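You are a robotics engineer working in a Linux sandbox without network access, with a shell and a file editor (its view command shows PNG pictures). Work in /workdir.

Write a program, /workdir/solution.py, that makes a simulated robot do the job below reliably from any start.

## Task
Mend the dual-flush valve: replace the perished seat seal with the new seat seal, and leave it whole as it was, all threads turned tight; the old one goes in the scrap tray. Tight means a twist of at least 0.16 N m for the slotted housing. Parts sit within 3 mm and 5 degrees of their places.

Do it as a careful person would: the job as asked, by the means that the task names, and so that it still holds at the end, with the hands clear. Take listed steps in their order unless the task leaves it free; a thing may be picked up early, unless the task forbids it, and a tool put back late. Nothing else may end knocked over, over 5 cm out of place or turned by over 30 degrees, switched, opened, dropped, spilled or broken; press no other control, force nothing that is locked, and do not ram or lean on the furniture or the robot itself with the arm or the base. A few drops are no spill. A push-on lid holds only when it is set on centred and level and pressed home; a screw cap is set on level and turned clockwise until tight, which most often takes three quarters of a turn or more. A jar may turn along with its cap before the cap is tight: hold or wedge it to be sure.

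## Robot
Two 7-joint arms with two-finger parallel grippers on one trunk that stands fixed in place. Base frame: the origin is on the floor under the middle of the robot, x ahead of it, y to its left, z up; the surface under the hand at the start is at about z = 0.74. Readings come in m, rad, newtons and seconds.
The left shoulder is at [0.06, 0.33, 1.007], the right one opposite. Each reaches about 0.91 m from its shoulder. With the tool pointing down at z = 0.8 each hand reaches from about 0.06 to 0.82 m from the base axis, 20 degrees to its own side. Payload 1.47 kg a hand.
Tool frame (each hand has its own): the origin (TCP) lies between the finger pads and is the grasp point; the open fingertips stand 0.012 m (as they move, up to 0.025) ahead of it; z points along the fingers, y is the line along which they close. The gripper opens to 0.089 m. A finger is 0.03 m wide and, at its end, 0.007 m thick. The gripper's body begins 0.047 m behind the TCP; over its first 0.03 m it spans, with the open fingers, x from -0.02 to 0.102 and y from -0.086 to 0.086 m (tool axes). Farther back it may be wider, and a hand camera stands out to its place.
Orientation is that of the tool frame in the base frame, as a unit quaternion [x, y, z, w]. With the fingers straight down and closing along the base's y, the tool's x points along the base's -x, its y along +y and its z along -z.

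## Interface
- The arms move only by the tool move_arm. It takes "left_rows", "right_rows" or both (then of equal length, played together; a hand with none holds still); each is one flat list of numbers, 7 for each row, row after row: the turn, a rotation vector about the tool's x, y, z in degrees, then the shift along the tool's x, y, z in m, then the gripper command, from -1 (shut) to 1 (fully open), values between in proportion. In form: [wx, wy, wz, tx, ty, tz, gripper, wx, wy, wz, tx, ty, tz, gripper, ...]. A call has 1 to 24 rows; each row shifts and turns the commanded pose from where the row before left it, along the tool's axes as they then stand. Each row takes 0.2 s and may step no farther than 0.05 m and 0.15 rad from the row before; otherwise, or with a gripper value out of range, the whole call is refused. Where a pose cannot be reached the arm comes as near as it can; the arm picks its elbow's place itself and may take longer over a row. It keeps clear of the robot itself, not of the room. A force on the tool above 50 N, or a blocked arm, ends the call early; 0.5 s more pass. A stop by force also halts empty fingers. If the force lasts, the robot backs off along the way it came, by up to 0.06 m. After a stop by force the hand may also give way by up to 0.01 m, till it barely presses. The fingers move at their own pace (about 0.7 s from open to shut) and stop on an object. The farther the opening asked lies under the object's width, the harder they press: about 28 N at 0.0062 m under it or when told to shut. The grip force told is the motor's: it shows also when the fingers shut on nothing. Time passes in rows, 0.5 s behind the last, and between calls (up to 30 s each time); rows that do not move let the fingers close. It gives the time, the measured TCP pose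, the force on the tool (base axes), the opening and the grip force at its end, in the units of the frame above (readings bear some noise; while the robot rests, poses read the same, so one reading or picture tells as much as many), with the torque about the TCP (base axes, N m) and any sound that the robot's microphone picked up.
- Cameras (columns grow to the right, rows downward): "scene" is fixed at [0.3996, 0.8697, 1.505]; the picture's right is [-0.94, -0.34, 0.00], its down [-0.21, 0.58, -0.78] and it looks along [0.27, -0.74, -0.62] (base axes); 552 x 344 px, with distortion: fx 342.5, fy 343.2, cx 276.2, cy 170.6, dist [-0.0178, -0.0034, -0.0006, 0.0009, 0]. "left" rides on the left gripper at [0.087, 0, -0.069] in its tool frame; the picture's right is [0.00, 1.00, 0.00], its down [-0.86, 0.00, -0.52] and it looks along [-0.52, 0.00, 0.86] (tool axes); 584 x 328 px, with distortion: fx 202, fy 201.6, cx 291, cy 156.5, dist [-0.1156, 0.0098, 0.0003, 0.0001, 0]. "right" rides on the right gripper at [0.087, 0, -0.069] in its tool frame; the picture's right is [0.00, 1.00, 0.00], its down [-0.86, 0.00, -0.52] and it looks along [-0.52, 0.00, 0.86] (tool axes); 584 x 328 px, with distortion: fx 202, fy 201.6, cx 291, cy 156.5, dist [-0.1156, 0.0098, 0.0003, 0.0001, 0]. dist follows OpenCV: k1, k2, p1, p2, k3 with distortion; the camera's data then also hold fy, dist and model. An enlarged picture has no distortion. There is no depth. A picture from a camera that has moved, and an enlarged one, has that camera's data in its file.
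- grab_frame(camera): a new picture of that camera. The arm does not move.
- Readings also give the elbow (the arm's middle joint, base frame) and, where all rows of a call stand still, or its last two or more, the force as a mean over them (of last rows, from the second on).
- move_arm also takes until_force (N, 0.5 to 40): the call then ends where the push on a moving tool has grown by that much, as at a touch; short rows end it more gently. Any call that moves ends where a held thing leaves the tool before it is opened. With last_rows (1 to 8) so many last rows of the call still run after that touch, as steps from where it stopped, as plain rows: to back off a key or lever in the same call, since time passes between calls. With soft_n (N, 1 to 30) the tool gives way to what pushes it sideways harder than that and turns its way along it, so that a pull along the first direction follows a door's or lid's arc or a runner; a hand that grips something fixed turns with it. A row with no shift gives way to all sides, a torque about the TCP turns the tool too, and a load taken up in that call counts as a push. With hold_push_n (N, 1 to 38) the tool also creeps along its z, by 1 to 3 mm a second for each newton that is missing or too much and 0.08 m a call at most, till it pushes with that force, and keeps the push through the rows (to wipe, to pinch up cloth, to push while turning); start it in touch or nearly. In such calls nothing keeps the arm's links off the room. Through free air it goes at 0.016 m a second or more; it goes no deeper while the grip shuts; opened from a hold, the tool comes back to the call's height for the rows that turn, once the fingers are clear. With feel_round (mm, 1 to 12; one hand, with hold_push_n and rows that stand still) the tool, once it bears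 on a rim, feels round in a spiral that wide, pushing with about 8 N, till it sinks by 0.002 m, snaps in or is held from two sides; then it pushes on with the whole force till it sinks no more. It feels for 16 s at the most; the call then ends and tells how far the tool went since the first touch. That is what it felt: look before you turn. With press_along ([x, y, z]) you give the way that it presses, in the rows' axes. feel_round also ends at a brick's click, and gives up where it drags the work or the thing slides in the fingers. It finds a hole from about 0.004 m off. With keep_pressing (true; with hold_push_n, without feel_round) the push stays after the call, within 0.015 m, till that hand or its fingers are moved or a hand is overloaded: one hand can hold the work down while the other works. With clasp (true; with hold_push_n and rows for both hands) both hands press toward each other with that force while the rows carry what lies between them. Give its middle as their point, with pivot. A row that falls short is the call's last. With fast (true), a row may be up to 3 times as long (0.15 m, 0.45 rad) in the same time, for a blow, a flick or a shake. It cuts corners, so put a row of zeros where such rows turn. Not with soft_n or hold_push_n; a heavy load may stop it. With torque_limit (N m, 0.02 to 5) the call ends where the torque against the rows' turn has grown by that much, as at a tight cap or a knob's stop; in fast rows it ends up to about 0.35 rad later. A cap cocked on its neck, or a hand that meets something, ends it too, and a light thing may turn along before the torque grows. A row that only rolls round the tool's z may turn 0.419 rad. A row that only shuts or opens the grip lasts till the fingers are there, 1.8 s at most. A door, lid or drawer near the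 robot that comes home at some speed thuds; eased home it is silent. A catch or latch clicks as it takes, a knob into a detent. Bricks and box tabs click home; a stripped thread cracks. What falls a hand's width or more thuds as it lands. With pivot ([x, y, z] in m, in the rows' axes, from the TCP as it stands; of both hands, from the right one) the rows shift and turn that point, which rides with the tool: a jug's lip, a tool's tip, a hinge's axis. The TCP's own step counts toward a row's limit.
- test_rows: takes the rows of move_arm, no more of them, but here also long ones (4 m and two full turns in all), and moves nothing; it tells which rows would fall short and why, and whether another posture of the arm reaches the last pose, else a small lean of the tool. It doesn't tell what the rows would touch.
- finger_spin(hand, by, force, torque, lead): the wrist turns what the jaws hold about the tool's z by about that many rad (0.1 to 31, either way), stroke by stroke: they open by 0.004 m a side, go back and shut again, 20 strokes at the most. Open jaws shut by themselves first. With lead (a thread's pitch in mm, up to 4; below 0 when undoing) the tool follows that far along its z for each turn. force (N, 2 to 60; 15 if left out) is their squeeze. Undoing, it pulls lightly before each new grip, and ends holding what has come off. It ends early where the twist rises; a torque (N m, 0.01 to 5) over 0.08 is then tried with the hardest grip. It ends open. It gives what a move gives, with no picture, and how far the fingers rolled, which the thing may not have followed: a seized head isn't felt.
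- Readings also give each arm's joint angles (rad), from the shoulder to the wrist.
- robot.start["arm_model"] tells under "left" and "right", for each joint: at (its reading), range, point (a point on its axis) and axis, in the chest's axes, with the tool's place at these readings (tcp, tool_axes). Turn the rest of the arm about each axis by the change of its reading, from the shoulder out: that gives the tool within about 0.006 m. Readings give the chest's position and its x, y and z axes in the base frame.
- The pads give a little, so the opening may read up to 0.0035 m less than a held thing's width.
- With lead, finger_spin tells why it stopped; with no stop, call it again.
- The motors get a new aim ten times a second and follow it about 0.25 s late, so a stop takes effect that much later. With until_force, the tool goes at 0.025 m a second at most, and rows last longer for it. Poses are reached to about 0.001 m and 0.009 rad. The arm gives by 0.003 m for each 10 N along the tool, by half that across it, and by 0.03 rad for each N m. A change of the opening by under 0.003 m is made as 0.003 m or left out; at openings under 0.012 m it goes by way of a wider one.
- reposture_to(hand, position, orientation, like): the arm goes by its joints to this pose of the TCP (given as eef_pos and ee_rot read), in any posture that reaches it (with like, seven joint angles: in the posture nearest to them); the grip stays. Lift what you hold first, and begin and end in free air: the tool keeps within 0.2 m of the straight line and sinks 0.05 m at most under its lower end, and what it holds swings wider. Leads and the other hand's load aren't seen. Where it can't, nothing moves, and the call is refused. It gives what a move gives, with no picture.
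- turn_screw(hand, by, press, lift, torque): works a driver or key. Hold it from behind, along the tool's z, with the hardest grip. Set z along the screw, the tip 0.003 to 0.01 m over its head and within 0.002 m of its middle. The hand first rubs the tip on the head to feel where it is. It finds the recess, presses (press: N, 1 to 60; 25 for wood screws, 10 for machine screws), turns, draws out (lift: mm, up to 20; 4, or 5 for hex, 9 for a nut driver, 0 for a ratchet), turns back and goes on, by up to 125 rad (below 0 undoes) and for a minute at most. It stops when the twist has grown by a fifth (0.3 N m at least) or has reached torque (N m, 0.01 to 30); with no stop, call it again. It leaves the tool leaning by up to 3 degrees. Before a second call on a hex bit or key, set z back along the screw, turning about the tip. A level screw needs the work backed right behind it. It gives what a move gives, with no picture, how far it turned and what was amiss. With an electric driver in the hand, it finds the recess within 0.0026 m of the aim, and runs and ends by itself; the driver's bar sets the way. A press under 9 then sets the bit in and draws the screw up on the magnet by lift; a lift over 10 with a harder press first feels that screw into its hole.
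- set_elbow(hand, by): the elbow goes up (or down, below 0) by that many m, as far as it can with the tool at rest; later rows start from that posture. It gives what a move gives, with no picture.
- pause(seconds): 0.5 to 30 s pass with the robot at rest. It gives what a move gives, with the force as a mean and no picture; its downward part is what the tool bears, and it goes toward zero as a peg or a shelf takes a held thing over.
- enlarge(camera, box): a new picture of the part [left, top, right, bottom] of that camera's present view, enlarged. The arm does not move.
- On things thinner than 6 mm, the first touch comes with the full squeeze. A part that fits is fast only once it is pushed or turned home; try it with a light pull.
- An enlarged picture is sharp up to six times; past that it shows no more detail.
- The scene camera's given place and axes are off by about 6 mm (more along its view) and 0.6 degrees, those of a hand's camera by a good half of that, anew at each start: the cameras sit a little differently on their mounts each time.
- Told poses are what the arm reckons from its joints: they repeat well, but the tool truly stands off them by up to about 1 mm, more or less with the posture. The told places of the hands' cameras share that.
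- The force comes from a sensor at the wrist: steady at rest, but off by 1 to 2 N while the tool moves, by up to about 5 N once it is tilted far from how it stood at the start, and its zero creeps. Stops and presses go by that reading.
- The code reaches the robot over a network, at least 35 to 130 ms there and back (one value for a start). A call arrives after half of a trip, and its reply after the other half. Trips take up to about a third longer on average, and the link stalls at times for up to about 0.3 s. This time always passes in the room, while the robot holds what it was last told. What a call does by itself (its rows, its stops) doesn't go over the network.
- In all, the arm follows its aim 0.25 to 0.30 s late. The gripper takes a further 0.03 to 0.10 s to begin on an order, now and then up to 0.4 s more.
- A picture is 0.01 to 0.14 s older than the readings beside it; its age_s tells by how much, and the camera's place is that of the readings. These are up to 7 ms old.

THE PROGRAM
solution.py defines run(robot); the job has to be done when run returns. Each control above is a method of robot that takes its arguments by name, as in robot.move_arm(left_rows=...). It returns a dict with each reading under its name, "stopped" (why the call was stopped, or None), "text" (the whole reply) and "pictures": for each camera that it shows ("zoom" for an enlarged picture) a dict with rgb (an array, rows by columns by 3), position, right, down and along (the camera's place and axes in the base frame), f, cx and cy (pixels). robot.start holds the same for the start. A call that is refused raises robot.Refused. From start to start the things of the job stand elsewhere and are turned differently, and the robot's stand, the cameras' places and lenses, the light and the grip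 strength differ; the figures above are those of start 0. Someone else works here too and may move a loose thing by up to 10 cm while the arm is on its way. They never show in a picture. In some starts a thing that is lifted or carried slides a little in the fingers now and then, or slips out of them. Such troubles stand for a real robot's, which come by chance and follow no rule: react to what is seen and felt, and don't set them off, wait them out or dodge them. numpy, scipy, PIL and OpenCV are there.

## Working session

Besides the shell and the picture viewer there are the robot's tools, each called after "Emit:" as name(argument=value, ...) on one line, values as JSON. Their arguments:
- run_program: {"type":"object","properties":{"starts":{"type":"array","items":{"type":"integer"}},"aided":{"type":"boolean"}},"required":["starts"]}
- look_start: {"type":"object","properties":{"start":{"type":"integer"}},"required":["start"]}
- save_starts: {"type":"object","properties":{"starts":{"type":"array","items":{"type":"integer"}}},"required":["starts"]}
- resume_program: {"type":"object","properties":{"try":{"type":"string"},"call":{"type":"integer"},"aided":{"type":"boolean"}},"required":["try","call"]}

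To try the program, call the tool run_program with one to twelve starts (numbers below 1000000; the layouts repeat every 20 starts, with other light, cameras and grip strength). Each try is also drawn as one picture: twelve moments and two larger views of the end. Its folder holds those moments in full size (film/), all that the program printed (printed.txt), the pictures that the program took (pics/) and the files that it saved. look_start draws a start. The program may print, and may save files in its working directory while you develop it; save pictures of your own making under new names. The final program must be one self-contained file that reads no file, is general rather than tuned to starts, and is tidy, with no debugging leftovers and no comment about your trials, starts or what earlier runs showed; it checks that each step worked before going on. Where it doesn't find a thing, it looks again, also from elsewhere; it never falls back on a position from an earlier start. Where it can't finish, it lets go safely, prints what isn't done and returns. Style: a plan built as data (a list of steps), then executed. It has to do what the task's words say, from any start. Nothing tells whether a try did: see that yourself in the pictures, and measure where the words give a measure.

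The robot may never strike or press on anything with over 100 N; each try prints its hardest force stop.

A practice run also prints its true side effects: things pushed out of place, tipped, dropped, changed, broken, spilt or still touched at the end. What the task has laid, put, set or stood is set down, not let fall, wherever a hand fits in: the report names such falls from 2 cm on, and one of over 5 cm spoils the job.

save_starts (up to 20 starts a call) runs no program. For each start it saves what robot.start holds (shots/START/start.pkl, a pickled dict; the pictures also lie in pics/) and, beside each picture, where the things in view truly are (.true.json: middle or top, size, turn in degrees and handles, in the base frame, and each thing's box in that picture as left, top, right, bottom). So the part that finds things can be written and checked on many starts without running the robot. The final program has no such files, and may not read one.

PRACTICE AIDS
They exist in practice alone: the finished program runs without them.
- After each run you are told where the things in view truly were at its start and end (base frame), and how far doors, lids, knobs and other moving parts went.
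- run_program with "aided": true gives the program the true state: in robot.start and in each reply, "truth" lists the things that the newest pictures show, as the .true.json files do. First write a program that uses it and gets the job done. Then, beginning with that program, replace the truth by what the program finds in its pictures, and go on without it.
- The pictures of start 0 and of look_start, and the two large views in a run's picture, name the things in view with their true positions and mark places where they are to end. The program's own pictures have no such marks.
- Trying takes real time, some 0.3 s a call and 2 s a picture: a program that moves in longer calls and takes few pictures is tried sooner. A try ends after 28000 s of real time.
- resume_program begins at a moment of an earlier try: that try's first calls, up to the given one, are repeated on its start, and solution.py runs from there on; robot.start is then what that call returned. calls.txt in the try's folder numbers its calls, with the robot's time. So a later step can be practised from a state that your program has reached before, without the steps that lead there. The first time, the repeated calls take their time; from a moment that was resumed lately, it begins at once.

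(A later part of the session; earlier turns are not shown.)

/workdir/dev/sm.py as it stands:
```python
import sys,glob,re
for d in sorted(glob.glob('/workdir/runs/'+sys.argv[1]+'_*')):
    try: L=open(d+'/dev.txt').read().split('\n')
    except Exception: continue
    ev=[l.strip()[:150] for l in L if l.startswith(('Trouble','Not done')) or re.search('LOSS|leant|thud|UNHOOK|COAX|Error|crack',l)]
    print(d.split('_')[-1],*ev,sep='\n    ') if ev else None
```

Emit:
run_program(starts=[312,313,314,315,316,317,318,319,320,321,322,323], aided=true)

```text
start 312: the program ran to its end; ended at 672 s after 441 calls; force stops 0; side effects: none; picture: runs/071_start312/film.png
truly, at the start (base frame, m): new seat seal middle [0.623, 0.573, 0.76], turned -108.0 degrees; stop collar middle [0.61, 0.26, 0.934], turned -90.0 degrees; slotted housing middle [0.61, 0.26, 0.865], turned -90.0 degrees; top cap middle [0.61, 0.26, 0.974], turned -90.0 degrees; scrap top [0.673, 0.004, 0.744], turned -80.0 degrees
truly, at the end (base frame, m): new seat seal middle [0.61, 0.261, 0.825], turned -138.0 degrees; half-flush float middle [0.61, 0.26, 0.865], turned -90.0 degrees; stop collar middle [0.61, 0.26, 0.934], turned -90.0 degrees; slotted housing middle [0.61, 0.26, 0.865], turned -69.0 degrees; top cap middle [0.61, 0.26, 0.974], turned -91.0 degrees; perished seat seal middle [0.667, 0.008, 0.748], turned -122.0 degrees; scrap top [0.673, 0.003, 0.744], turned -80.0 degrees
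The valve is mended.

start 313: the program ran to its end; ended at 651 s after 448 calls; force stops 0; side effects: none; picture: runs/071_start313/film.png
truly, at the start (base frame, m): new seat seal middle [0.723, 0.448, 0.76], turned -121.0 degrees; stop collar middle [0.71, 0.16, 0.934], turned -90.0 degrees; slotted housing middle [0.71, 0.16, 0.865], turned -90.0 degrees; top cap middle [0.71, 0.16, 0.974], turned -90.0 degrees; scrap top [0.703, -0.156, 0.744], turned -112.0 degrees
truly, at the end (base frame, m): new seat seal middle [0.71, 0.159, 0.825], turned -146.0 degrees; lift disc middle [0.71, 0.159, 0.837], turned -99.0 degrees; stop collar middle [0.71, 0.16, 0.934], turned -97.0 degrees; slotted housing middle [0.71, 0.16, 0.865], turned -73.0 degrees; top cap middle [0.71, 0.16, 0.974], turned -90.0 degrees; perished seat seal middle [0.69, -0.16, 0.748], turned -101.0 degrees; scrap top [0.703, -0.155, 0.744], turned -112.0 degrees
The valve is mended.

start 314: the program ran to its end; ended at 704 s after 478 calls; force stops 0; side effects: none; picture: runs/071_start314/film.png
truly, at the start (base frame, m): new seat seal middle [0.597, 0.278, 0.76], turned -55.0 degrees; stop collar middle [0.61, -0.04, 0.934], turned -90.0 degrees; slotted housing middle [0.61, -0.04, 0.865], turned -90.0 degrees; top cap middle [0.61, -0.04, 0.974], turned -90.0 degrees; perished seat seal middle [0.61, -0.04, 0.825], turned -90.0 degrees; scrap top [0.653, -0.28, 0.744], turned -89.0 degrees
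truly, at the end (base frame, m): new seat seal middle [0.609, -0.04, 0.825], turned -84.0 degrees; stop collar middle [0.61, -0.039, 0.934], turned -90.0 degrees; slotted housing middle [0.61, -0.04, 0.865], turned -68.0 degrees; top cap middle [0.61, -0.04, 0.974], turned -90.0 degrees; perished seat seal middle [0.647, -0.282, 0.748], turned -113.0 degrees; scrap top [0.653, -0.279, 0.744], turned -89.0 degrees
Trouble while trying to fit the ballast ring: stopped in row 6 (right hand): the held thing left the tool; the commanded pose is now the measured one
The valve is mended.

start 315: the program ran to its end; ended at 657 s after 449 calls; force stops 0; side effects: none; picture: runs/071_start315/film.png
truly, at the start (base frame, m): new seat seal middle [0.664, 0.16, 0.76], turned -109.0 degrees; stop collar middle [0.66, -0.09, 0.934], turned -90.0 degrees; slotted housing middle [0.66, -0.09, 0.865], turned -90.0 degrees; top cap middle [0.66, -0.09, 0.974], turned -90.0 degrees; scrap top [0.686, -0.385, 0.744], turned -80.0 degrees
truly, at the end (base frame, m): new seat seal middle [0.66, -0.09, 0.825], turned -136.0 degrees; stop collar middle [0.661, -0.09, 0.934], turned -91.0 degrees; slotted housing middle [0.66, -0.09, 0.865], turned -68.0 degrees; top cap middle [0.66, -0.09, 0.974], turned -90.0 degrees; perished seat seal middle [0.678, -0.388, 0.748], turned -120.0 degrees; scrap top [0.687, -0.385, 0.744], turned -80.0 degrees
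The valve is mended.

start 316: the program ran to its end; ended at 681 s after 458 calls; force stops 0; side effects: none; picture: runs/071_start316/film.png
truly, at the start (base frame, m): new seat seal middle [0.613, 0.221, 0.76], turned -112.0 degrees; stop collar middle [0.61, -0.09, 0.934], turned -90.0 degrees; slotted housing middle [0.61, -0.09, 0.865], turned -90.0 degrees; top cap middle [0.61, -0.09, 0.974], turned -90.0 degrees; scrap top [0.605, -0.351, 0.744], turned -94.0 degrees
truly, at the end (base frame, m): new seat seal middle [0.61, -0.09, 0.825], turned -138.0 degrees; stop collar middle [0.61, -0.09, 0.934], turned -90.0 degrees; slotted housing middle [0.61, -0.09, 0.865], turned -67.0 degrees; top cap middle [0.61, -0.09, 0.974], turned -90.0 degrees; perished seat seal middle [0.597, -0.354, 0.748], turned -118.0 degrees; scrap top [0.605, -0.351, 0.744], turned -94.0 degrees
The valve is mended.

start 317: the program ran to its end; ended at 653 s after 456 calls; force stops 0; side effects: none; picture: runs/071_start317/film.png
truly, at the start (base frame, m): new seat seal middle [0.696, 0.205, 0.76], turned -103.0 degrees; stop collar middle [0.66, -0.09, 0.934], turned -90.0 degrees; slotted housing middle [0.66, -0.09, 0.865], turned -90.0 degrees; top cap middle [0.66, -0.09, 0.974], turned -90.0 degrees; scrap top [0.647, -0.354, 0.744], turned -95.0 degrees
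truly, at the end (base frame, m): new seat seal middle [0.661, -0.09, 0.825], turned -126.0 degrees; stop collar middle [0.661, -0.09, 0.934], turned -91.0 degrees; slotted housing middle [0.66, -0.09, 0.865], turned -72.0 degrees; top cap middle [0.66, -0.09, 0.974], turned -91.0 degrees; perished seat seal middle [0.637, -0.354, 0.748], turned -117.0 degrees; scrap top [0.648, -0.354, 0.744], turned -95.0 degrees
The valve is mended.

start 318: the program ran to its end; ended at 717 s after 463 calls; force stops 0; side effects: none; picture: runs/071_start318/film.png
truly, at the start (base frame, m): new seat seal middle [0.646, 0.307, 0.76], turned -70.0 degrees; stop collar middle [0.61, 0.01, 0.934], turned -90.0 degrees; slotted housing middle [0.61, 0.01, 0.865], turned -90.0 degrees; top cap middle [0.61, 0.01, 0.974], turned -90.0 degrees; scrap top [0.594, -0.237, 0.744], turned -67.0 degrees
truly, at the end (base frame, m): new seat seal middle [0.61, 0.01, 0.825], turned -97.0 degrees; lift disc middle [0.611, 0.01, 0.837], turned -91.0 degrees; stop collar middle [0.61, 0.01, 0.934], turned -90.0 degrees; slotted housing middle [0.61, 0.01, 0.865], turned -90.0 degrees; top cap middle [0.61, 0.01, 0.974], turned -90.0 degrees; perished seat seal middle [0.584, -0.24, 0.748], turned -109.0 degrees; scrap top [0.595, -0.236, 0.744], turned -67.0 degrees
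Trouble while trying to fit the housing: a pose was out of reach
The valve is mended.

start 319: the program ran to its end; ended at 700 s after 471 calls; force stops 0; side effects: none; picture: runs/071_start319/film.png
truly, at the start (base frame, m): new seat seal middle [0.658, 0.099, 0.76], turned -81.0 degrees; stop collar middle [0.66, -0.19, 0.934], turned -90.0 degrees; slotted housing middle [0.66, -0.19, 0.865], turned -90.0 degrees; top cap middle [0.66, -0.19, 0.974], turned -90.0 degrees; scrap top [0.641, -0.515, 0.744], turned -76.0 degrees
truly, at the end (base frame, m): new seat seal middle [0.66, -0.189, 0.825], turned -104.0 degrees; stop collar middle [0.66, -0.189, 0.934], turned -90.0 degrees; slotted housing middle [0.66, -0.19, 0.865], turned -69.0 degrees; top cap middle [0.66, -0.19, 0.974], turned -90.0 degrees; perished seat seal middle [0.633, -0.516, 0.748], turned -110.0 degrees; scrap top [0.641, -0.515, 0.744], turned -76.0 degrees
Trouble while trying to take off the ballast ring: stopped in row 8 (right hand): the held thing left the tool; the commanded pose is now the measured one
The valve is mended.

start 320: the program ran to its end; ended at 685 s after 449 calls; force stops 0; side effects: none; picture: runs/071_start320/film.png
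truly, at the start (base frame, m): new seat seal middle [0.623, 0.455, 0.76], turned -83.0 degrees; stop collar middle [0.61, 0.16, 0.934], turned -90.0 degrees; slotted housing middle [0.61, 0.16, 0.865], turned -90.0 degrees; top cap middle [0.61, 0.16, 0.974], turned -90.0 degrees; scrap top [0.612, -0.101, 0.744], turned -57.0 degrees
truly, at the end (base frame, m): new seat seal middle [0.609, 0.16, 0.825], turned -114.0 degrees; lift disc middle [0.61, 0.16, 0.837], turned -91.0 degrees; half-flush float middle [0.61, 0.159, 0.865], turned -89.0 degrees; ballast ring middle [0.611, 0.159, 0.891], turned -91.0 degrees; stop collar middle [0.61, 0.16, 0.934], turned -86.0 degrees; slotted housing middle [0.61, 0.16, 0.865], turned -68.0 degrees; top cap middle [0.61, 0.16, 0.974], turned -91.0 degrees; perished seat seal middle [0.608, -0.095, 0.748], turned -110.0 degrees; scrap top [0.612, -0.101, 0.744], turned -57.0 degrees
The valve is mended.

start 321: the program ran to its end; ended at 690 s after 461 calls; force stops 0; side effects: none; picture: runs/071_start321/film.png
truly, at the start (base frame, m): new seat seal middle [0.684, 0.12, 0.76], turned -103.0 degrees; stop collar middle [0.66, -0.19, 0.934], turned -90.0 degrees; slotted housing middle [0.66, -0.19, 0.865], turned -90.0 degrees; top cap middle [0.66, -0.19, 0.974], turned -90.0 degrees; scrap top [0.666, -0.514, 0.744], turned -127.0 degrees
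truly, at the end (base frame, m): new seat seal middle [0.66, -0.19, 0.825], turned -126.0 degrees; stop collar middle [0.661, -0.19, 0.934], turned -81.0 degrees; slotted housing middle [0.66, -0.19, 0.865], turned -67.0 degrees; top cap middle [0.66, -0.19, 0.974], turned -83.0 degrees; perished seat seal middle [0.658, -0.513, 0.748], turned -117.0 degrees; scrap top [0.667, -0.514, 0.744], turned -127.0 degrees
The valve is mended.

start 322: the program ran to its end; ended at 766 s after 504 calls; force stops 0; side effects: none; picture: runs/071_start322/film.png
truly, at the start (base frame, m): new seat seal middle [0.599, 0.244, 0.76], turned -64.0 degrees; stop collar middle [0.61, -0.04, 0.934], turned -90.0 degrees; slotted housing middle [0.61, -0.04, 0.865], turned -90.0 degrees; top cap middle [0.61, -0.04, 0.974], turned -90.0 degrees; scrap top [0.649, -0.351, 0.744], turned -115.0 degrees
truly, at the end (base frame, m): new seat seal middle [0.61, -0.039, 0.825], turned -90.0 degrees; stop collar middle [0.61, -0.04, 0.934], turned -91.0 degrees; slotted housing middle [0.61, -0.04, 0.865], turned -108.0 degrees; top cap middle [0.61, -0.04, 0.974], turned -90.0 degrees; perished seat seal middle [0.64, -0.351, 0.748], turned -130.0 degrees; scrap top [0.649, -0.351, 0.744], turned -115.0 degrees
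Trouble while trying to take off the lift disc: stopped in row 20 (right hand): the held thing left the tool; the commanded pose is now the measured one
Trouble while trying to fit the float: the half-flush float isn't where it seemed to be
The valve is mended.

start 323: the program ran to its end; ended at 684 s after 451 calls; force stops 0; side effects: none; picture: runs/071_start323/film.png
truly, at the start (base frame, m): new seat seal middle [0.608, 0.276, 0.76], turned -63.0 degrees; stop collar middle [0.61, -0.04, 0.934], turned -90.0 degrees; slotted housing middle [0.61, -0.04, 0.865], turned -90.0 degrees; top cap middle [0.61, -0.04, 0.974], turned -90.0 degrees; perished seat seal middle [0.61, -0.04, 0.825], turned -90.0 degrees; scrap top [0.659, -0.313, 0.744], turned -70.0 degrees
truly, at the end (base frame, m): new seat seal middle [0.61, -0.039, 0.825], turned -94.0 degrees; stop collar middle [0.61, -0.04, 0.934], turned -89.0 degrees; slotted housing middle [0.61, -0.04, 0.865], turned -68.0 degrees; top cap middle [0.61, -0.04, 0.974], turned -89.0 degrees; perished seat seal middle [0.649, -0.315, 0.748], turned -116.0 degrees; scrap top [0.659, -0.313, 0.744], turned -70.0 degrees
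The valve is mended.
```

```bash
cd /workdir; python3 dev/sm.py 071; for r in 070_start302 070_start306 071_start322 070_start308 070_start310; do echo == $r; grep -B4 -A3 "isn't where it seemed" runs/$r/dev.txt | cut -c1-150; done; echo; grep -B4 -A1 "a pose was out" runs/071_start318/dev.txt | cut -c1-200; grep -E "slotted|unstraddle" runs/071_start322/dev.txt | cut -c1-120
```

```text
start314
    Trouble while trying to fit the ballast ring: stopped in row 6 (right hand): the held thing left the tool; the commanded pose is now the measured one
    LOSS ballast ring t 461.2 hand at [-0.171  0.054  0.05 ] now (array([-0.212,  0.116,  0.005]), 0) True
start318
    Trouble while trying to fit the housing: a pose was out of reach
start319
    Trouble while trying to take off the ballast ring: stopped in row 8 (right hand): the held thing left the tool; the commanded pose is now the measured
    LOSS ballast ring t 173.0 hand at [-0.001 -0.     0.229] now (array([-0.001, -0.001,  0.15 ]), 0) False
start322
    Trouble while trying to take off the lift disc: stopped in row 20 (right hand): the held thing left the tool; the commanded pose is now the measured o
    LOSS lift disc t 244.9 hand at [-0.12  -0.459  0.048] now (array([-0.143, -0.488,  0.007]), 0) True
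    Trouble while trying to fit the float: the half-flush float isn't where it seemed to be
== 070_start302
  spot half-flus t=399.3 q=0.97 tilt=0.0 err=[-0.9, -3.4, 0.1] T=0 yaw=-46.0
  exam half-flus t=399.3 q=0.85 tilt=0.0 err=[-0.1, -3.0, 0.6] T=0 yaw=-46.0
  choose right pick at [-0.32  0.38] d 0.7 lean 42 swing 16 room 50.4 of 109.4 cost 0.0 spent 1
  near half-flus t=407.6 NONE true=([0.306, 0.26, 0.76], 0) seen=True
Trouble while trying to fit the float: the half-flush float isn't where it seemed to be
  mouth g=0.84 q=0.86 shift [0.8, 0.3, 0.0] err [1.3, -0.7, 0.1]
  spot half-flus t=419.9 q=0.98 tilt=0.0 err=[-0.3, -2.6, 0.1] T=0 yaw=-46.0
  exam half-flus t=419.9 q=0.90 tilt=0.0 err=[-1.5, -2.2, 0.2] T=0 yaw=-46.0
== 070_start306
  spot half-flus t=414.9 q=1.00 tilt=0.0 err=[-1.9, -2.1, -0.1] T=0 yaw=-32.0
  exam half-flus t=414.9 q=0.96 tilt=0.0 err=[-1.3, -2.3, -0.7] T=0 yaw=-32.0
  choose right pick at [-0.3   0.39] d 0.46 lean 42 swing 16 room 78.9 of 87.3 cost 0.0 spent 1
  near half-flus t=423.2 NONE true=([0.252, 0.016, 0.76], 0) seen=True
Trouble while trying to fit the float: the half-flush float isn't where it seemed to be
  mouth g=0.74 q=0.78 shift [1.0, 0.0, -0.0] err [1.0, -0.3, -0.1]
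  spot half-flus t=436.8 q=0.99 tilt=0.0 err=[-2.3, -1.2, -0.1] T=0 yaw=-46.0
  exam half-flus t=436.8 q=0.92 tilt=0.0 err=[-1.8, -0.7, -0.9] T=0 yaw=-46.0
== 071_start322
  spot half-flus t=449.5 q=0.97 tilt=0.0 err=[-2.1, -0.2, 0.8] T=0 yaw=-54.0
  exam half-flus t=449.5 q=0.89 tilt=0.0 err=[-1.1, 0.6, 0.0] T=0 yaw=-54.0
  choose right pick at [-0.3   0.21] d 0.56 lean 42 swing 16 room 70.4 of 72.9 cost 0.0 spent 1
  near half-flus t=458.7 NONE true=([0.267, 0.113, 0.76], 0) seen=True
Trouble while trying to fit the float: the half-flush float isn't where it seemed to be
  mouth g=0.79 q=0.81 shift [0.8, 0.6, 0.0] err [0.7, 1.7, 0.8]
  spot half-flus t=471.1 q=1.00 tilt=0.0 err=[0.3, 0.4, 0.8] T=0 yaw=-57.0
  exam half-flus t=471.1 q=0.91 tilt=0.0 err=[-1.0, 0.6, -0.6] T=0 yaw=-57.0
== 070_start308
  spot stop coll t=597.0 q=1.00 tilt=0.0 err=[2.4, -0.9, 0.9] T=0 yaw=-68.0
  exam stop coll t=597.0 q=0.96 tilt=0.0 err=[2.9, -1.0, 0.3] T=0 yaw=-68.0
  choose right pick at [-0.18  0.16] d 0.58 lean 42 swing 16 room 49.8 of 96.7 cost 0.0 spent 1
  near stop coll t=606.4 NONE true=([0.488, -0.002, 0.749], 0) seen=True
Trouble while trying to fit the stop collar: the stop collar isn't where it seemed to be
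  mouth g=0.77 q=0.80 shift [-0.3, 0.0, -0.0] err [0.2, -0.3, 0.9]
  spot stop coll t=617.9 q=1.00 tilt=0.0 err=[1.3, 0.1, 0.9] T=0 yaw=-68.0
  exam stop coll t=617.9 q=0.95 tilt=0.0 err=[1.8, 0.0, 0.2] T=0 yaw=-68.0
== 070_start310
  spot stop coll t=590.5 q=1.00 tilt=0.0 err=[-0.5, -1.8, 1.0] T=0 yaw=-105.0
  exam stop coll t=590.5 q=0.93 tilt=0.0 err=[0.1, -0.8, -0.1] T=0 yaw=-105.0
  choose right pick at [-0.14 -0.16] d 0.46 lean 42 swing 16 room 58.8 of 64.3 cost 0.0 spent 1
  near stop coll t=599.5 NONE true=([0.574, -0.319, 0.749], 0) seen=True
Trouble while trying to fit the stop collar: the stop collar isn't where it seemed to be
  mouth g=0.92 q=0.76 shift [-0.2, 0.4, 0.0] err [0.9, -0.3, 1.0]
  spot stop coll t=610.3 q=1.00 tilt=0.0 err=[-0.6, -2.0, 1.0] T=0 yaw=-106.0
  exam stop coll t=610.3 q=0.91 tilt=0.0 err=[-0.4, -1.6, 0.3] T=0 yaw=-106.0

  spot slotted h t=503.6 q=1.00 tilt=0.0 err=[0.4, -0.4, 0.5] T=0 yaw=-114.0
  exam slotted h t=503.6 q=0.85 tilt=0.0 err=[1.6, -0.0, -1.5] T=0 yaw=-114.0
  choose left pick at [-0.32 -0.26] d 0.62 lean 42 swing 16 room 111.1 of 159.8 cost 0.0 spent 1
   ! t=512.8 ['left hand out of reach, approached as far as the arm can: row 9 (row 9: joint 1 at its end (1 is at the shoulder); short by 0.006 m and 0.0 rad)']
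Trouble while trying to fit the housing: a pose was out of reach
  mouth g=0.94 q=0.84 shift [0.2, -0.3, 0.0] err [1.1, -0.3, 0.5]
  unstraddle wound -0.4 T [ 0.   -0.03  0.01] grips 0
  hand slotted h t=146.2 q=0.81 tilt=0.7 err=[-0.1, 0.9, 1.6] T=0 yaw=-74.0
  near slotted h t=160.2 q=0.84 tilt=0.0 err=[-0.4, 2.3, 1.1] T=0 yaw=-36.0
  spot slotted h t=564.5 q=1.00 tilt=0.0 err=[-0.0, 1.2, 0.8] T=0 yaw=-36.0
  exam slotted h t=564.5 q=0.87 tilt=0.0 err=[0.2, 0.7, -0.9] T=0 yaw=-36.0
  near slotted h t=574.4 q=0.83 tilt=0.0 err=[-1.2, 2.1, 0.7] T=0 yaw=-36.0
  hand slotted h t=583.1 q=0.74 tilt=0.5 err=[-0.5, 1.3, 1.3] T=0 yaw=-36.0
  hand slotted h t=589.4 q=0.77 tilt=0.8 err=[0.2, 1.4, 1.3] T=0 yaw=-73.0
  unstraddle wound 18.6 T [-0.1   0.    0.28] grips 4
```

```bash
cd /workdir; cat dev/mk.sh; wc -l dev/p1.py dev/p2.py; sh dev/mk.sh final; wc -l solution.py; cp solution.py dev/final_v3.py; python3 -m pyflakes solution.py 2>&1 | head
```

```text
cd /workdir; cat dev/p1.py dev/p2.py > dev/main.py; if [ "$1" = final ]; then cp dev/main.py solution.py; else cat dev/main.py dev/wrap.py > solution.py; fi; python3 -m py_compile solution.py && echo ok
  511 dev/p1.py
 1305 dev/p2.py
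 1816 total
ok
1816 solution.py
python3.13: No module named pyflakes
```

```bash
cd /workdir; sed -n 1,420p dev/p1.py
```

```text
"""Mend a dual-flush valve: strip it, swap its seat seal and build it up again.

Every loose part is a ring or a cup on the valve's upright tube. The hand carries each one leaning
forward and pinched near the fingers' lowest corner, so that the gripper's body passes the tube
and its camera sees the part side on. Parts are found by colour and then measured by laying their
outlines on the edges of the picture. Only the housing's thread is worked from above.
"""
import functools
import math
from dataclasses import dataclass, field

import cv2
import numpy as np
from scipy.ndimage import gaussian_filter1d
from scipy.spatial.transform import Rotation

# ---------------------------------------------------------------- geometry

UP = np.array([0.0, 0.0, 1.0])
UPSIDE_DOWN = np.diag([-1.0, 1.0, -1.0])


def unit(v):
    return v / np.maximum(np.linalg.norm(v, axis=-1, keepdims=True), 1e-12)


def spin(rotvec):
    return Rotation.from_rotvec(rotvec).as_matrix()


def ramp(x, zero, one):
    return np.clip((x - zero) / (one - zero), 0.0, 1.0)


def apart(a, b):
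    """The distance between places, heights left aside."""
    return np.linalg.norm((np.asarray(a) - b)[..., :2], axis=-1)


def at_height(points, z):
    moved = np.array(points, float)
    moved[..., 2] = z
    return moved


def turned(yaw):
    """A turn about the vertical (degrees), or one for each of several angles."""
    return spin(np.multiply.outer(np.radians(yaw), UP))


def tool_axes(yaw, lean):
    """The fingers point down, leaning forward by lean towards the heading yaw (degrees)."""
    return turned(yaw) @ spin([0, -math.radians(lean), 0]) @ UPSIDE_DOWN


def level_axes(axes):
    """Ahead, sideways and up, for a tool whose fingers close level."""
    side = unit(axes[:, 1] * [1, 1, 0])
    return np.column_stack([np.cross(side, UP), side, UP])


def lattice(*spans):
    """All combinations of the (first, last, step) spans, one to a row."""
    ticks = [np.arange(first, last + step / 2, step) for first, last, step in spans]
    return np.stack(np.meshgrid(*ticks, indexing="ij"), -1).reshape(-1, len(spans))


@dataclass
class Fix:
    """Where a thing is: its origin, its axes, and the share of its edges that a picture bears out."""
    base: np.ndarray
    axes: np.ndarray = field(default_factory=lambda: np.eye(3))
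    quality: float = 0.0
    points: int = 0         # on those edges

    @property
    def axis(self):
        return self.axes[:, 2]

    @property
    def tilt(self):
        return math.degrees(math.acos(np.clip(self.axis[2], -1, 1)))

    @property
    def on_end(self):
        return abs(self.axis[2]) > 0.96


def best_of(fixes, least):
    """The best of the fixes that are better than least; None if there is none."""
    return max((fix for fix in fixes if fix and fix.quality > least), key=lambda fix: fix.quality, default=None)


@dataclass(frozen=True)
class Shape:
    """Coaxial drums (radius, bottom, top, rounding below, rounding above).

    A rounding of None marks an end that runs on into something else and so has no edge.
    Given the radii of the bores at both ends, it shows the edges within its outline too."""
    drums: tuple
    bores: tuple = ()

    @property
    def radius(self):
        return max(drum[0] for drum in self.drums)

    @property
    def height(self):
        return max(drum[2] for drum in self.drums)

    def middle(self, fix):
        return fix.base + self.height / 2 * fix.axis

    def sole(self, axis):
        """How far its lowest point lies under its middle when its axis points this way."""
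        across = math.sqrt(max(0.0, 1 - axis[2] ** 2))
        return max(drum[0] * across + (self.height / 2 - level) * axis[2] for drum in self.drums for level in drum[1:3])

    def footing(self, fix):
        """The point under its middle, at the height of its lowest point."""
        return self.middle(fix) - self.sole(fix.axis) * UP

    def resting(self, footing, axes):
        """Its base when it rests on this footing."""
        return footing + self.sole(axes[:, 2]) * UP - self.height / 2 * axes[:, 2]

    def hoops(self, fix):
        """Points all round its ends and its waist."""
        hoop = self.radius * turned(np.arange(0, 360, 30))[:, 0]
        return fix.base + np.concatenate([hoop + share * self.height * UP for share in (0, 0.5, 1)]) @ fix.axes.T

    def edges(self, base, axes, eye, count=14):
        """Points on the outline seen from eye, their tangents, their outward sides, which are in sight."""
        axis, base = axes[:, 2], np.asarray(base, float)[..., None, :]
        height = np.sum((eye - base) * axis, -1, keepdims=True)
        across = eye - base - height * axis
        span = np.maximum(np.linalg.norm(across, axis=-1, keepdims=True), 1e-9)
        near, side = across / span, np.cross(axis, across / span)
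        steps = ((np.arange(count) + 0.5) / count)[:, None]
        found = []

        def radial(angle):
            return np.cos(angle) * near + np.sin(angle) * side

        def add(points, tangents, outward, swell=0.0):
            normals = unit(np.cross(tangents, points - eye))
            normals *= np.where(np.sum(normals * outward, -1, keepdims=True) < 0, -1, 1)
            found.append((points + swell * normals, tangents + 0 * points, normals))

        for radius, low, high, soft_low, soft_high in self.drums:
            limb = np.arccos(np.minimum(radius / span, 1.0))
            near_arc, far_arc = (2 * steps - 1) * limb, limb + steps * 2 * (np.pi - limb)
            for level, soft, sign in ((low, soft_low, -1), (high, soft_high, 1)):
                if soft is not None:
                    facing = (height - level) * sign / span
                    out = radial(np.where(facing > 0, far_arc, near_arc))
                    add(base + (radius - soft) * out + (level - sign * soft) * axis,
                        np.cross(axis, out), out + sign * axis, soft)
                    if self.bores and soft < 0.001 and np.all(facing > 0.2):
                        out = radial(near_arc)
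                        rim = base + (radius - soft / 2) * out + (level - sign * soft / 2) * axis
                        add(rim, np.cross(axis, out), out)
            if high - low > 0.002:
                levels = np.linspace(low + (soft_low or 0), high - (soft_high or 0),
                                     2 + min(count, int((high - low) * count / 0.04)))
                for out in (radial(limb), radial(-limb)):
                    add(base + radius * out + (levels[1:, None] + levels[:-1, None]) / 2 * axis, axis, out)
        for bore, level, sign in zip(self.bores, (0.0, self.height), (-1, 1)):
            if bore and np.all((height - level) * sign > 0.2 * span):
                out = radial(np.concatenate([steps, steps + 1]) * np.pi)
                add(base + bore * out + level * axis, np.cross(axis, out), -out)
        points, tangents, normals = (np.concatenate(group, -2) for group in zip(*found))
        return points, tangents, normals, ~self.hides(points + 0.0005 * normals - base, axis, eye - base)

    def hides(self, points, axis, eye):
        """Which of the points one of the drums hides from eye."""
        hidden = np.zeros(points.shape[:-1], bool)
        if len(self.drums) == 1:
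            return hidden
        rays = eye - points
        rise, level = rays @ axis + 1e-12, points @ axis
        flat_points, flat_rays = points - level[..., None] * axis, rays - rise[..., None] * axis
        closest = -np.sum(flat_points * flat_rays, -1) / np.sum(flat_rays ** 2, -1)
        for radius, low, high, soft_low, soft_high in self.drums:
            soft = 0.3 * max(soft_low or 0, soft_high or 0)
            ends = (np.array([low + soft, high - soft]) - level[..., None]) / rise[..., None]
            enter, leave = np.maximum(ends.min(-1), 0), ends.max(-1)
            within = flat_points + np.clip(closest, enter, leave)[..., None] * flat_rays
            hidden |= (leave > enter) & (np.linalg.norm(within, axis=-1) < radius - soft)
        return hidden


@dataclass(frozen=True)
class Squashed:
    """A rubber shape pressed to a share of its width along its y."""
    shape: Shape
    share: float

    def edges(self, base, axes, eye, count=14):
        stretch = axes @ np.diag([self.share ** -0.5, self.share, 1]) @ axes.T
        origin, undo = np.asarray(base)[..., None, :], np.linalg.inv(stretch)
        points, tangents, normals, seen = self.shape.edges(base, axes, origin + (eye - origin) @ undo, count)
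        return origin + (points - origin) @ stretch, unit(tangents @ stretch), unit(normals @ undo), seen


class OpenFingers:
    """The straight edges of the wide open fingers as their own camera sees them, in the tool's axes."""
    # Each edge of the finger on the +y side: its two ends and its outward side, in mm.
    LINES = np.array([[[14.5, 52.6, 9.0], [14.5, 52.6, -3.5], [0, 1, 0]],
                      [[14.5, 53.4, -7.0], [14.5, 53.4, -16.0], [0, 1, 0]],
                      [[14.5, 47.2, 10.7], [14.5, 50.7, 10.7], [0, 0, 1]],
                      [[10.0, 44.75, 10.8], [-10.0, 44.75, 10.8], [0, -1, 0]],
                      [[-14.5, 44.4, 6.0], [-14.5, 44.4, -22.0], [0, -1, 0]]]) / 1000

    def edges(self, base, axes, eye, count=10):
        lines = np.concatenate([self.LINES, self.LINES * [1, -1, 1]]) @ axes.T
        first, last, outward = np.repeat(lines, count, 0).transpose(1, 0, 2)
        steps = np.tile(np.linspace(0, 1, count), len(lines))[:, None]
        points = np.asarray(base)[..., None, :] + first + steps * (last - first)
        normals = unit(np.cross(last - first, points - eye))
        normals *= np.where(np.sum(normals * outward, -1, keepdims=True) < 0, -1, 1)
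        return points, unit(last - first) + 0 * points, normals, np.ones(points.shape[:-1], bool)


# ---------------------------------------------------------------- pictures

GAMMA = 2.2
TABLE_GREEN = np.exp([-0.03, 0.15, 0.03])       # the table's red, green and blue to one another, without a cast
# Each colour: its hue's middle and half width (degrees), its least and most saturation.
COLOURS = {"blue": (217, 20, 0.40, 2.0), "yellow": (48, 14, 0.45, 2.0), "green": (132, 25, 0.34, 2.0),
           "red": (2, 11, 0.42, 2.0), "orange": (16, 9, 0.45, 2.0), "brown": (35, 25, 0.18, 0.72)}


def hsv(rgb):
    return np.moveaxis(cv2.cvtColor((rgb / 255).astype(np.float32), cv2.COLOR_RGB2HSV), -1, 0)


def sample(image, uv):
    """The image's values at an array of pixel places."""
    flat = uv.reshape(-1, 2).astype(np.float32)
    padded = np.resize(flat, (len(flat) // 1024 + 1, 1024, 2))
    values = cv2.remap(image, padded, None, cv2.INTER_LINEAR, borderMode=cv2.BORDER_REPLICATE)
    return values.reshape(-1, *image.shape[2:])[:len(flat)].reshape(uv.shape[:-1] + image.shape[2:])


class View:
    """A picture, with the place and the axes (right, down, along) of its camera and that camera's white balance."""

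    def __init__(self, picture, eye=None, axes=None, balance=None):
        self.picture, self.rgb = picture, picture["rgb"].astype(np.float32)
        self.eye = np.array(picture["position"]) if eye is None else eye
        self.axes = np.column_stack([picture[k] for k in ("right", "down", "along")]) if axes is None else axes
        self.focal = np.array([picture["f"], picture.get("fy", picture["f"])])
        self.middle = np.array([picture["cx"], picture["cy"]])
        self.lens = picture.get("dist", np.zeros(5))
        self.size = np.array(self.rgb.shape[1::-1])
        self.grain = max(1.0, picture["f"] / 260)  # pixels to the finest step worth looking at
        self.balance = self.white_balance() if balance is None else balance
        self.smooth = cv2.GaussianBlur(self.rgb, (0, 0), 0.6 * self.grain) * self.balance.astype(np.float32)
        self.tint = functools.lru_cache(self.tint)

    def white_balance(self):
        """The gains that give the table before the robot its true green."""
        spots = self.project(lattice((0.26, 0.6, 0.01), (-0.5, 0.5, 0.01), (TABLE, TABLE, 1)))
        logs = np.log(sample(cv2.blur(self.rgb, (5, 5)), spots[self.shows(spots)]) + 3)
        logs = logs[logs @ [-0.5, 1, -0.5] > 0.05]
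        gains = np.log(TABLE_GREEN) - (np.median(logs - logs[:, 1:2], 0) if len(logs) else np.log(TABLE_GREEN))
        return np.exp(gains - gains.mean())

    def project(self, points):
        local = (np.asarray(points) - self.eye) @ self.axes
        x, y = np.moveaxis(local[..., :2] / np.maximum(local[..., 2:], 1e-3), -1, 0)
        k1, k2, p1, p2, k3 = self.lens
        r2 = np.minimum(x * x + y * y, 6.0)
        k = 1 + r2 * (k1 + r2 * (k2 + r2 * k3))
        bent = [x * k + 2 * p1 * x * y + p2 * (r2 + 2 * x * x), y * k + 2 * p2 * x * y + p1 * (r2 + 2 * y * y)]
        return np.stack(bent, -1) * self.focal + self.middle

    def shows(self, uv, margin=2):
        return np.all((uv >= margin) & (uv <= self.size - 1 - margin), axis=-1)

    def tint(self, colour):
        """How well each pixel suits a colour, from 0 to 1."""
        hue, saturation, value = hsv(self.smooth)
        if colour in ("grey", "table"):
            greenness = np.log(self.smooth + 3) @ np.float32([-0.5, 1, -0.5])
            bare = (greenness > 0.1) & (saturation < 0.33) & (value > 0.18)
            usual = float(np.median(greenness[bare])) if bare.mean() > 0.05 else 0.16
            likeness = (ramp(greenness, usual - 0.035, usual - 0.085) * ramp(greenness, -0.12, -0.06)
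                        if colour == "grey" else ramp(np.abs(greenness - usual), 0.09, 0.06))
            return likeness * ramp(saturation, 0.38, 0.3) * ramp(value, 0.12, 0.2)
        middle, width, least, most = COLOURS[colour]
        return (ramp(np.abs((hue - middle + 180) % 360 - 180), width + 3, width - 3) * ramp(value, 0.02, 0.06)
                * ramp(saturation, least - 0.08, least + 0.08) * ramp(saturation, most + 0.05, most - 0.05))


def match(view, shape, colour, bases, axes=np.eye(3), slack=0.002):
    """The one of the bases at which the shape stands out best, by colour or else by plain contrast."""
    image, scores = view.tint(colour) if colour else view.smooth, []

    def change(points, way):
        return sample(image, view.project(points - slack * way)) - sample(image, view.project(points + slack * way))

    for some in np.array_split(bases, len(bases) // 1500 + 1):
        points, tangents, normals, seen = shape.edges(some, axes, view.eye, 8)
        step = change(points, normals)
        if not colour:
            step = ramp(np.linalg.norm(step, axis=-1) - np.linalg.norm(change(points, tangents), axis=-1), 4, 30)
        counted = seen & view.shows(view.project(points + slack * normals))
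        scores.append(np.sum(step * counted, -1) / np.maximum(counted.sum(-1), 0.7 * seen.sum(-1) + 1e-6))
    scores = np.concatenate(scores)
    close = (scores > scores.max() - 0.03) & (np.linalg.norm(bases - bases[scores.argmax()], axis=1) < 4 * slack)
    return Fix(bases[close].mean(0), axes, float(scores.max()))


def feel_edges(view, points, tangents, reach):
    """For each model point: its pixel, its normal, how far along that the picture's edge lies, its weight."""
    uv = view.project(points)
    along = unit(view.project(points + 1e-4 * tangents) - uv)
    out = along[:, ::-1] * [1, -1]
    steps = np.arange(-int(2 * reach + 8), int(2 * reach + 8) + 1) * 0.5
    grid = steps[None, :, None, None] * out[:, None, None] + np.array([[-1], [0], [1]]) * along[:, None, None]
    profile = sample(view.rgb, uv[:, None, None] + view.grain * grid).mean(2)
    # An edge is chosen as the eye would see it, but placed in linear light, where blur doesn't shift it.
    strength, sharp = (2 * np.linalg.norm(gaussian_filter1d(values, 1.4, axis=1, order=1), axis=-1)
                       for values in (profile, (profile / 255) ** GAMMA))
    peaks = (strength >= np.roll(strength, 1, 1)) & (strength > np.roll(strength, -1, 1)) & (np.abs(steps) <= reach)
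    merit = peaks * np.sqrt(strength) * np.exp(-0.5 * (steps / (0.6 * reach)) ** 2)
    each, best = np.arange(len(uv)), np.clip(merit.argmax(1), 2, len(steps) - 3)
    weight = ramp(strength[each, best], 1.5, 6.0) * (merit.max(1) > 0)
    best += np.argmax([sharp[each, best + k] for k in (-1, 0, 1)], 0) - 1
    before, peak, after = (sharp[each, best + k] for k in (-1, 0, 1))
    fine = np.clip(0.5 * (before - after) / np.minimum(before - 2 * peak + after, -1e-9), -0.7, 0.7)
    return uv, out, steps[best] + 0.5 * fine, weight


def fit(view, shape, guess, shifts, turns=(0, 0, 0), prior=None):
    """Shift and turn a shape until its edges lie on those of the picture.

    shifts (m) and turns (degrees) tell how far it may lie from the prior, along the prior's axes."""
    prior = prior or guess
    spread = np.maximum(np.r_[shifts, np.radians(turns)], 1e-7)
    frame, base, axes = prior.axes, guess.base, guess.axes
    for reach in (4, 3, 2.5, 2, 1.5, 1.5):
        points, tangents, _, seen = shape.edges(base, axes, view.eye)
        seen &= view.shows(view.project(points), 3 * view.grain)
        if seen.sum() < 10:
            return Fix(base, axes)
        points = points[seen]
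        uv, out, miss, weight = feel_edges(view, points, tangents[seen], reach)
        moves = list(frame.T) + [np.cross(turn, points - base) for turn in frame.T]
        slope = np.stack([np.sum((view.project(points + 1e-5 * move) - uv) * out, -1) for move in moves], -1)
        slope *= spread / (1e-5 * view.grain)
        twist = Rotation.from_matrix(axes @ frame.T).as_rotvec()
        off, step = np.r_[(base - prior.base) @ frame, twist @ frame] / spread, np.zeros(6)
        for width in np.array([0.7, 0.45, 0.3, 0.25]) * reach:
            trust = weight / (1 + ((miss - slope @ step) / width) ** 2) ** 2
            step = np.linalg.solve(slope.T @ (slope * trust[:, None]) + np.eye(6), slope.T @ (trust * miss) - off)
        base, axes = base + frame @ (step * spread)[:3], spin(frame @ (step * spread)[3:]) @ axes
    lengths = np.sort(np.linalg.norm(uv[:, None] - uv, axis=-1), axis=1)[:, 1:3].mean(1)
    quality = np.average(weight * (np.abs(miss - slope @ step) < 0.8), weights=lengths)
    return Fix(base, axes, float(quality), len(points))


def best_fit(view, shape, guess, shifts, turns=(0, 0, 0), prior=None):
    """The best of several fits begun a little apart, since a highlight can draw one astray."""
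    nudges = np.array([[0, 0, 0], [0, 0, 0.002], [0, 0, -0.002], [0.003, 0, 0], [-0.003, 0, 0]])
    fits = [fit(view, shape, Fix(guess.base + guess.axes @ nudge, guess.axes), shifts, turns, prior or guess)
            for nudge in nudges]
    return max(fits, key=lambda found: found.quality - 0.03 * (found is not fits[0]))


# ---------------------------------------------------------------- the valve's parts

@dataclass(frozen=True)
class Part:
    name: str
    colour: str
    shape: Shape
    seat: float            # the height of its bottom on the valve, from the tube's top
    width: float           # where it is pinched
    pinch: float           # the height of the fingers' lowest corner over its bottom
    bores: tuple           # the radii of its openings below and on top
    grip: float = 0.0      # the opening asked for to hold it; the fingers shut fully on all but rubber
    rights: float = 16     # the tilt (degrees) from which it surely falls back on its bottom

    @property
    def opening(self):
        return 2 * self.shape.radius + 0.017

    @property
    def grey(self):
        return self.colour == "grey"

    @property
    def rubber(self):
        return self.grip > 0

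    @property
    def one_way(self):
        """Whether its ends differ, so that it can be upside down."""
        return len(self.shape.drums) > 1 or self.bores[0] != self.bores[1]

    @property
    def ends(self):
        """Its axes on either end, as far as they differ."""
        return [np.eye(3), UPSIDE_DOWN] if self.one_way else [np.eye(3)]

    def tilted(self, tilts, step):
        """Its axes at these tilts, pointing every way, as far as they differ (degrees)."""
        return [turned(yaw) @ spin([0, math.radians(tilt), 0]) for tilt in tilts for yaw in range(0, 360, step)
                if self.one_way or (tilt, yaw) < (90, 180)]

    @property
    def bored(self):
        return Shape(self.shape.drums, self.bores)

    def flipped(self, fix):
        """The pose with its ends changed over."""
        return Fix(fix.base + self.shape.height * fix.axis, fix.axes @ UPSIDE_DOWN, fix.quality)
```

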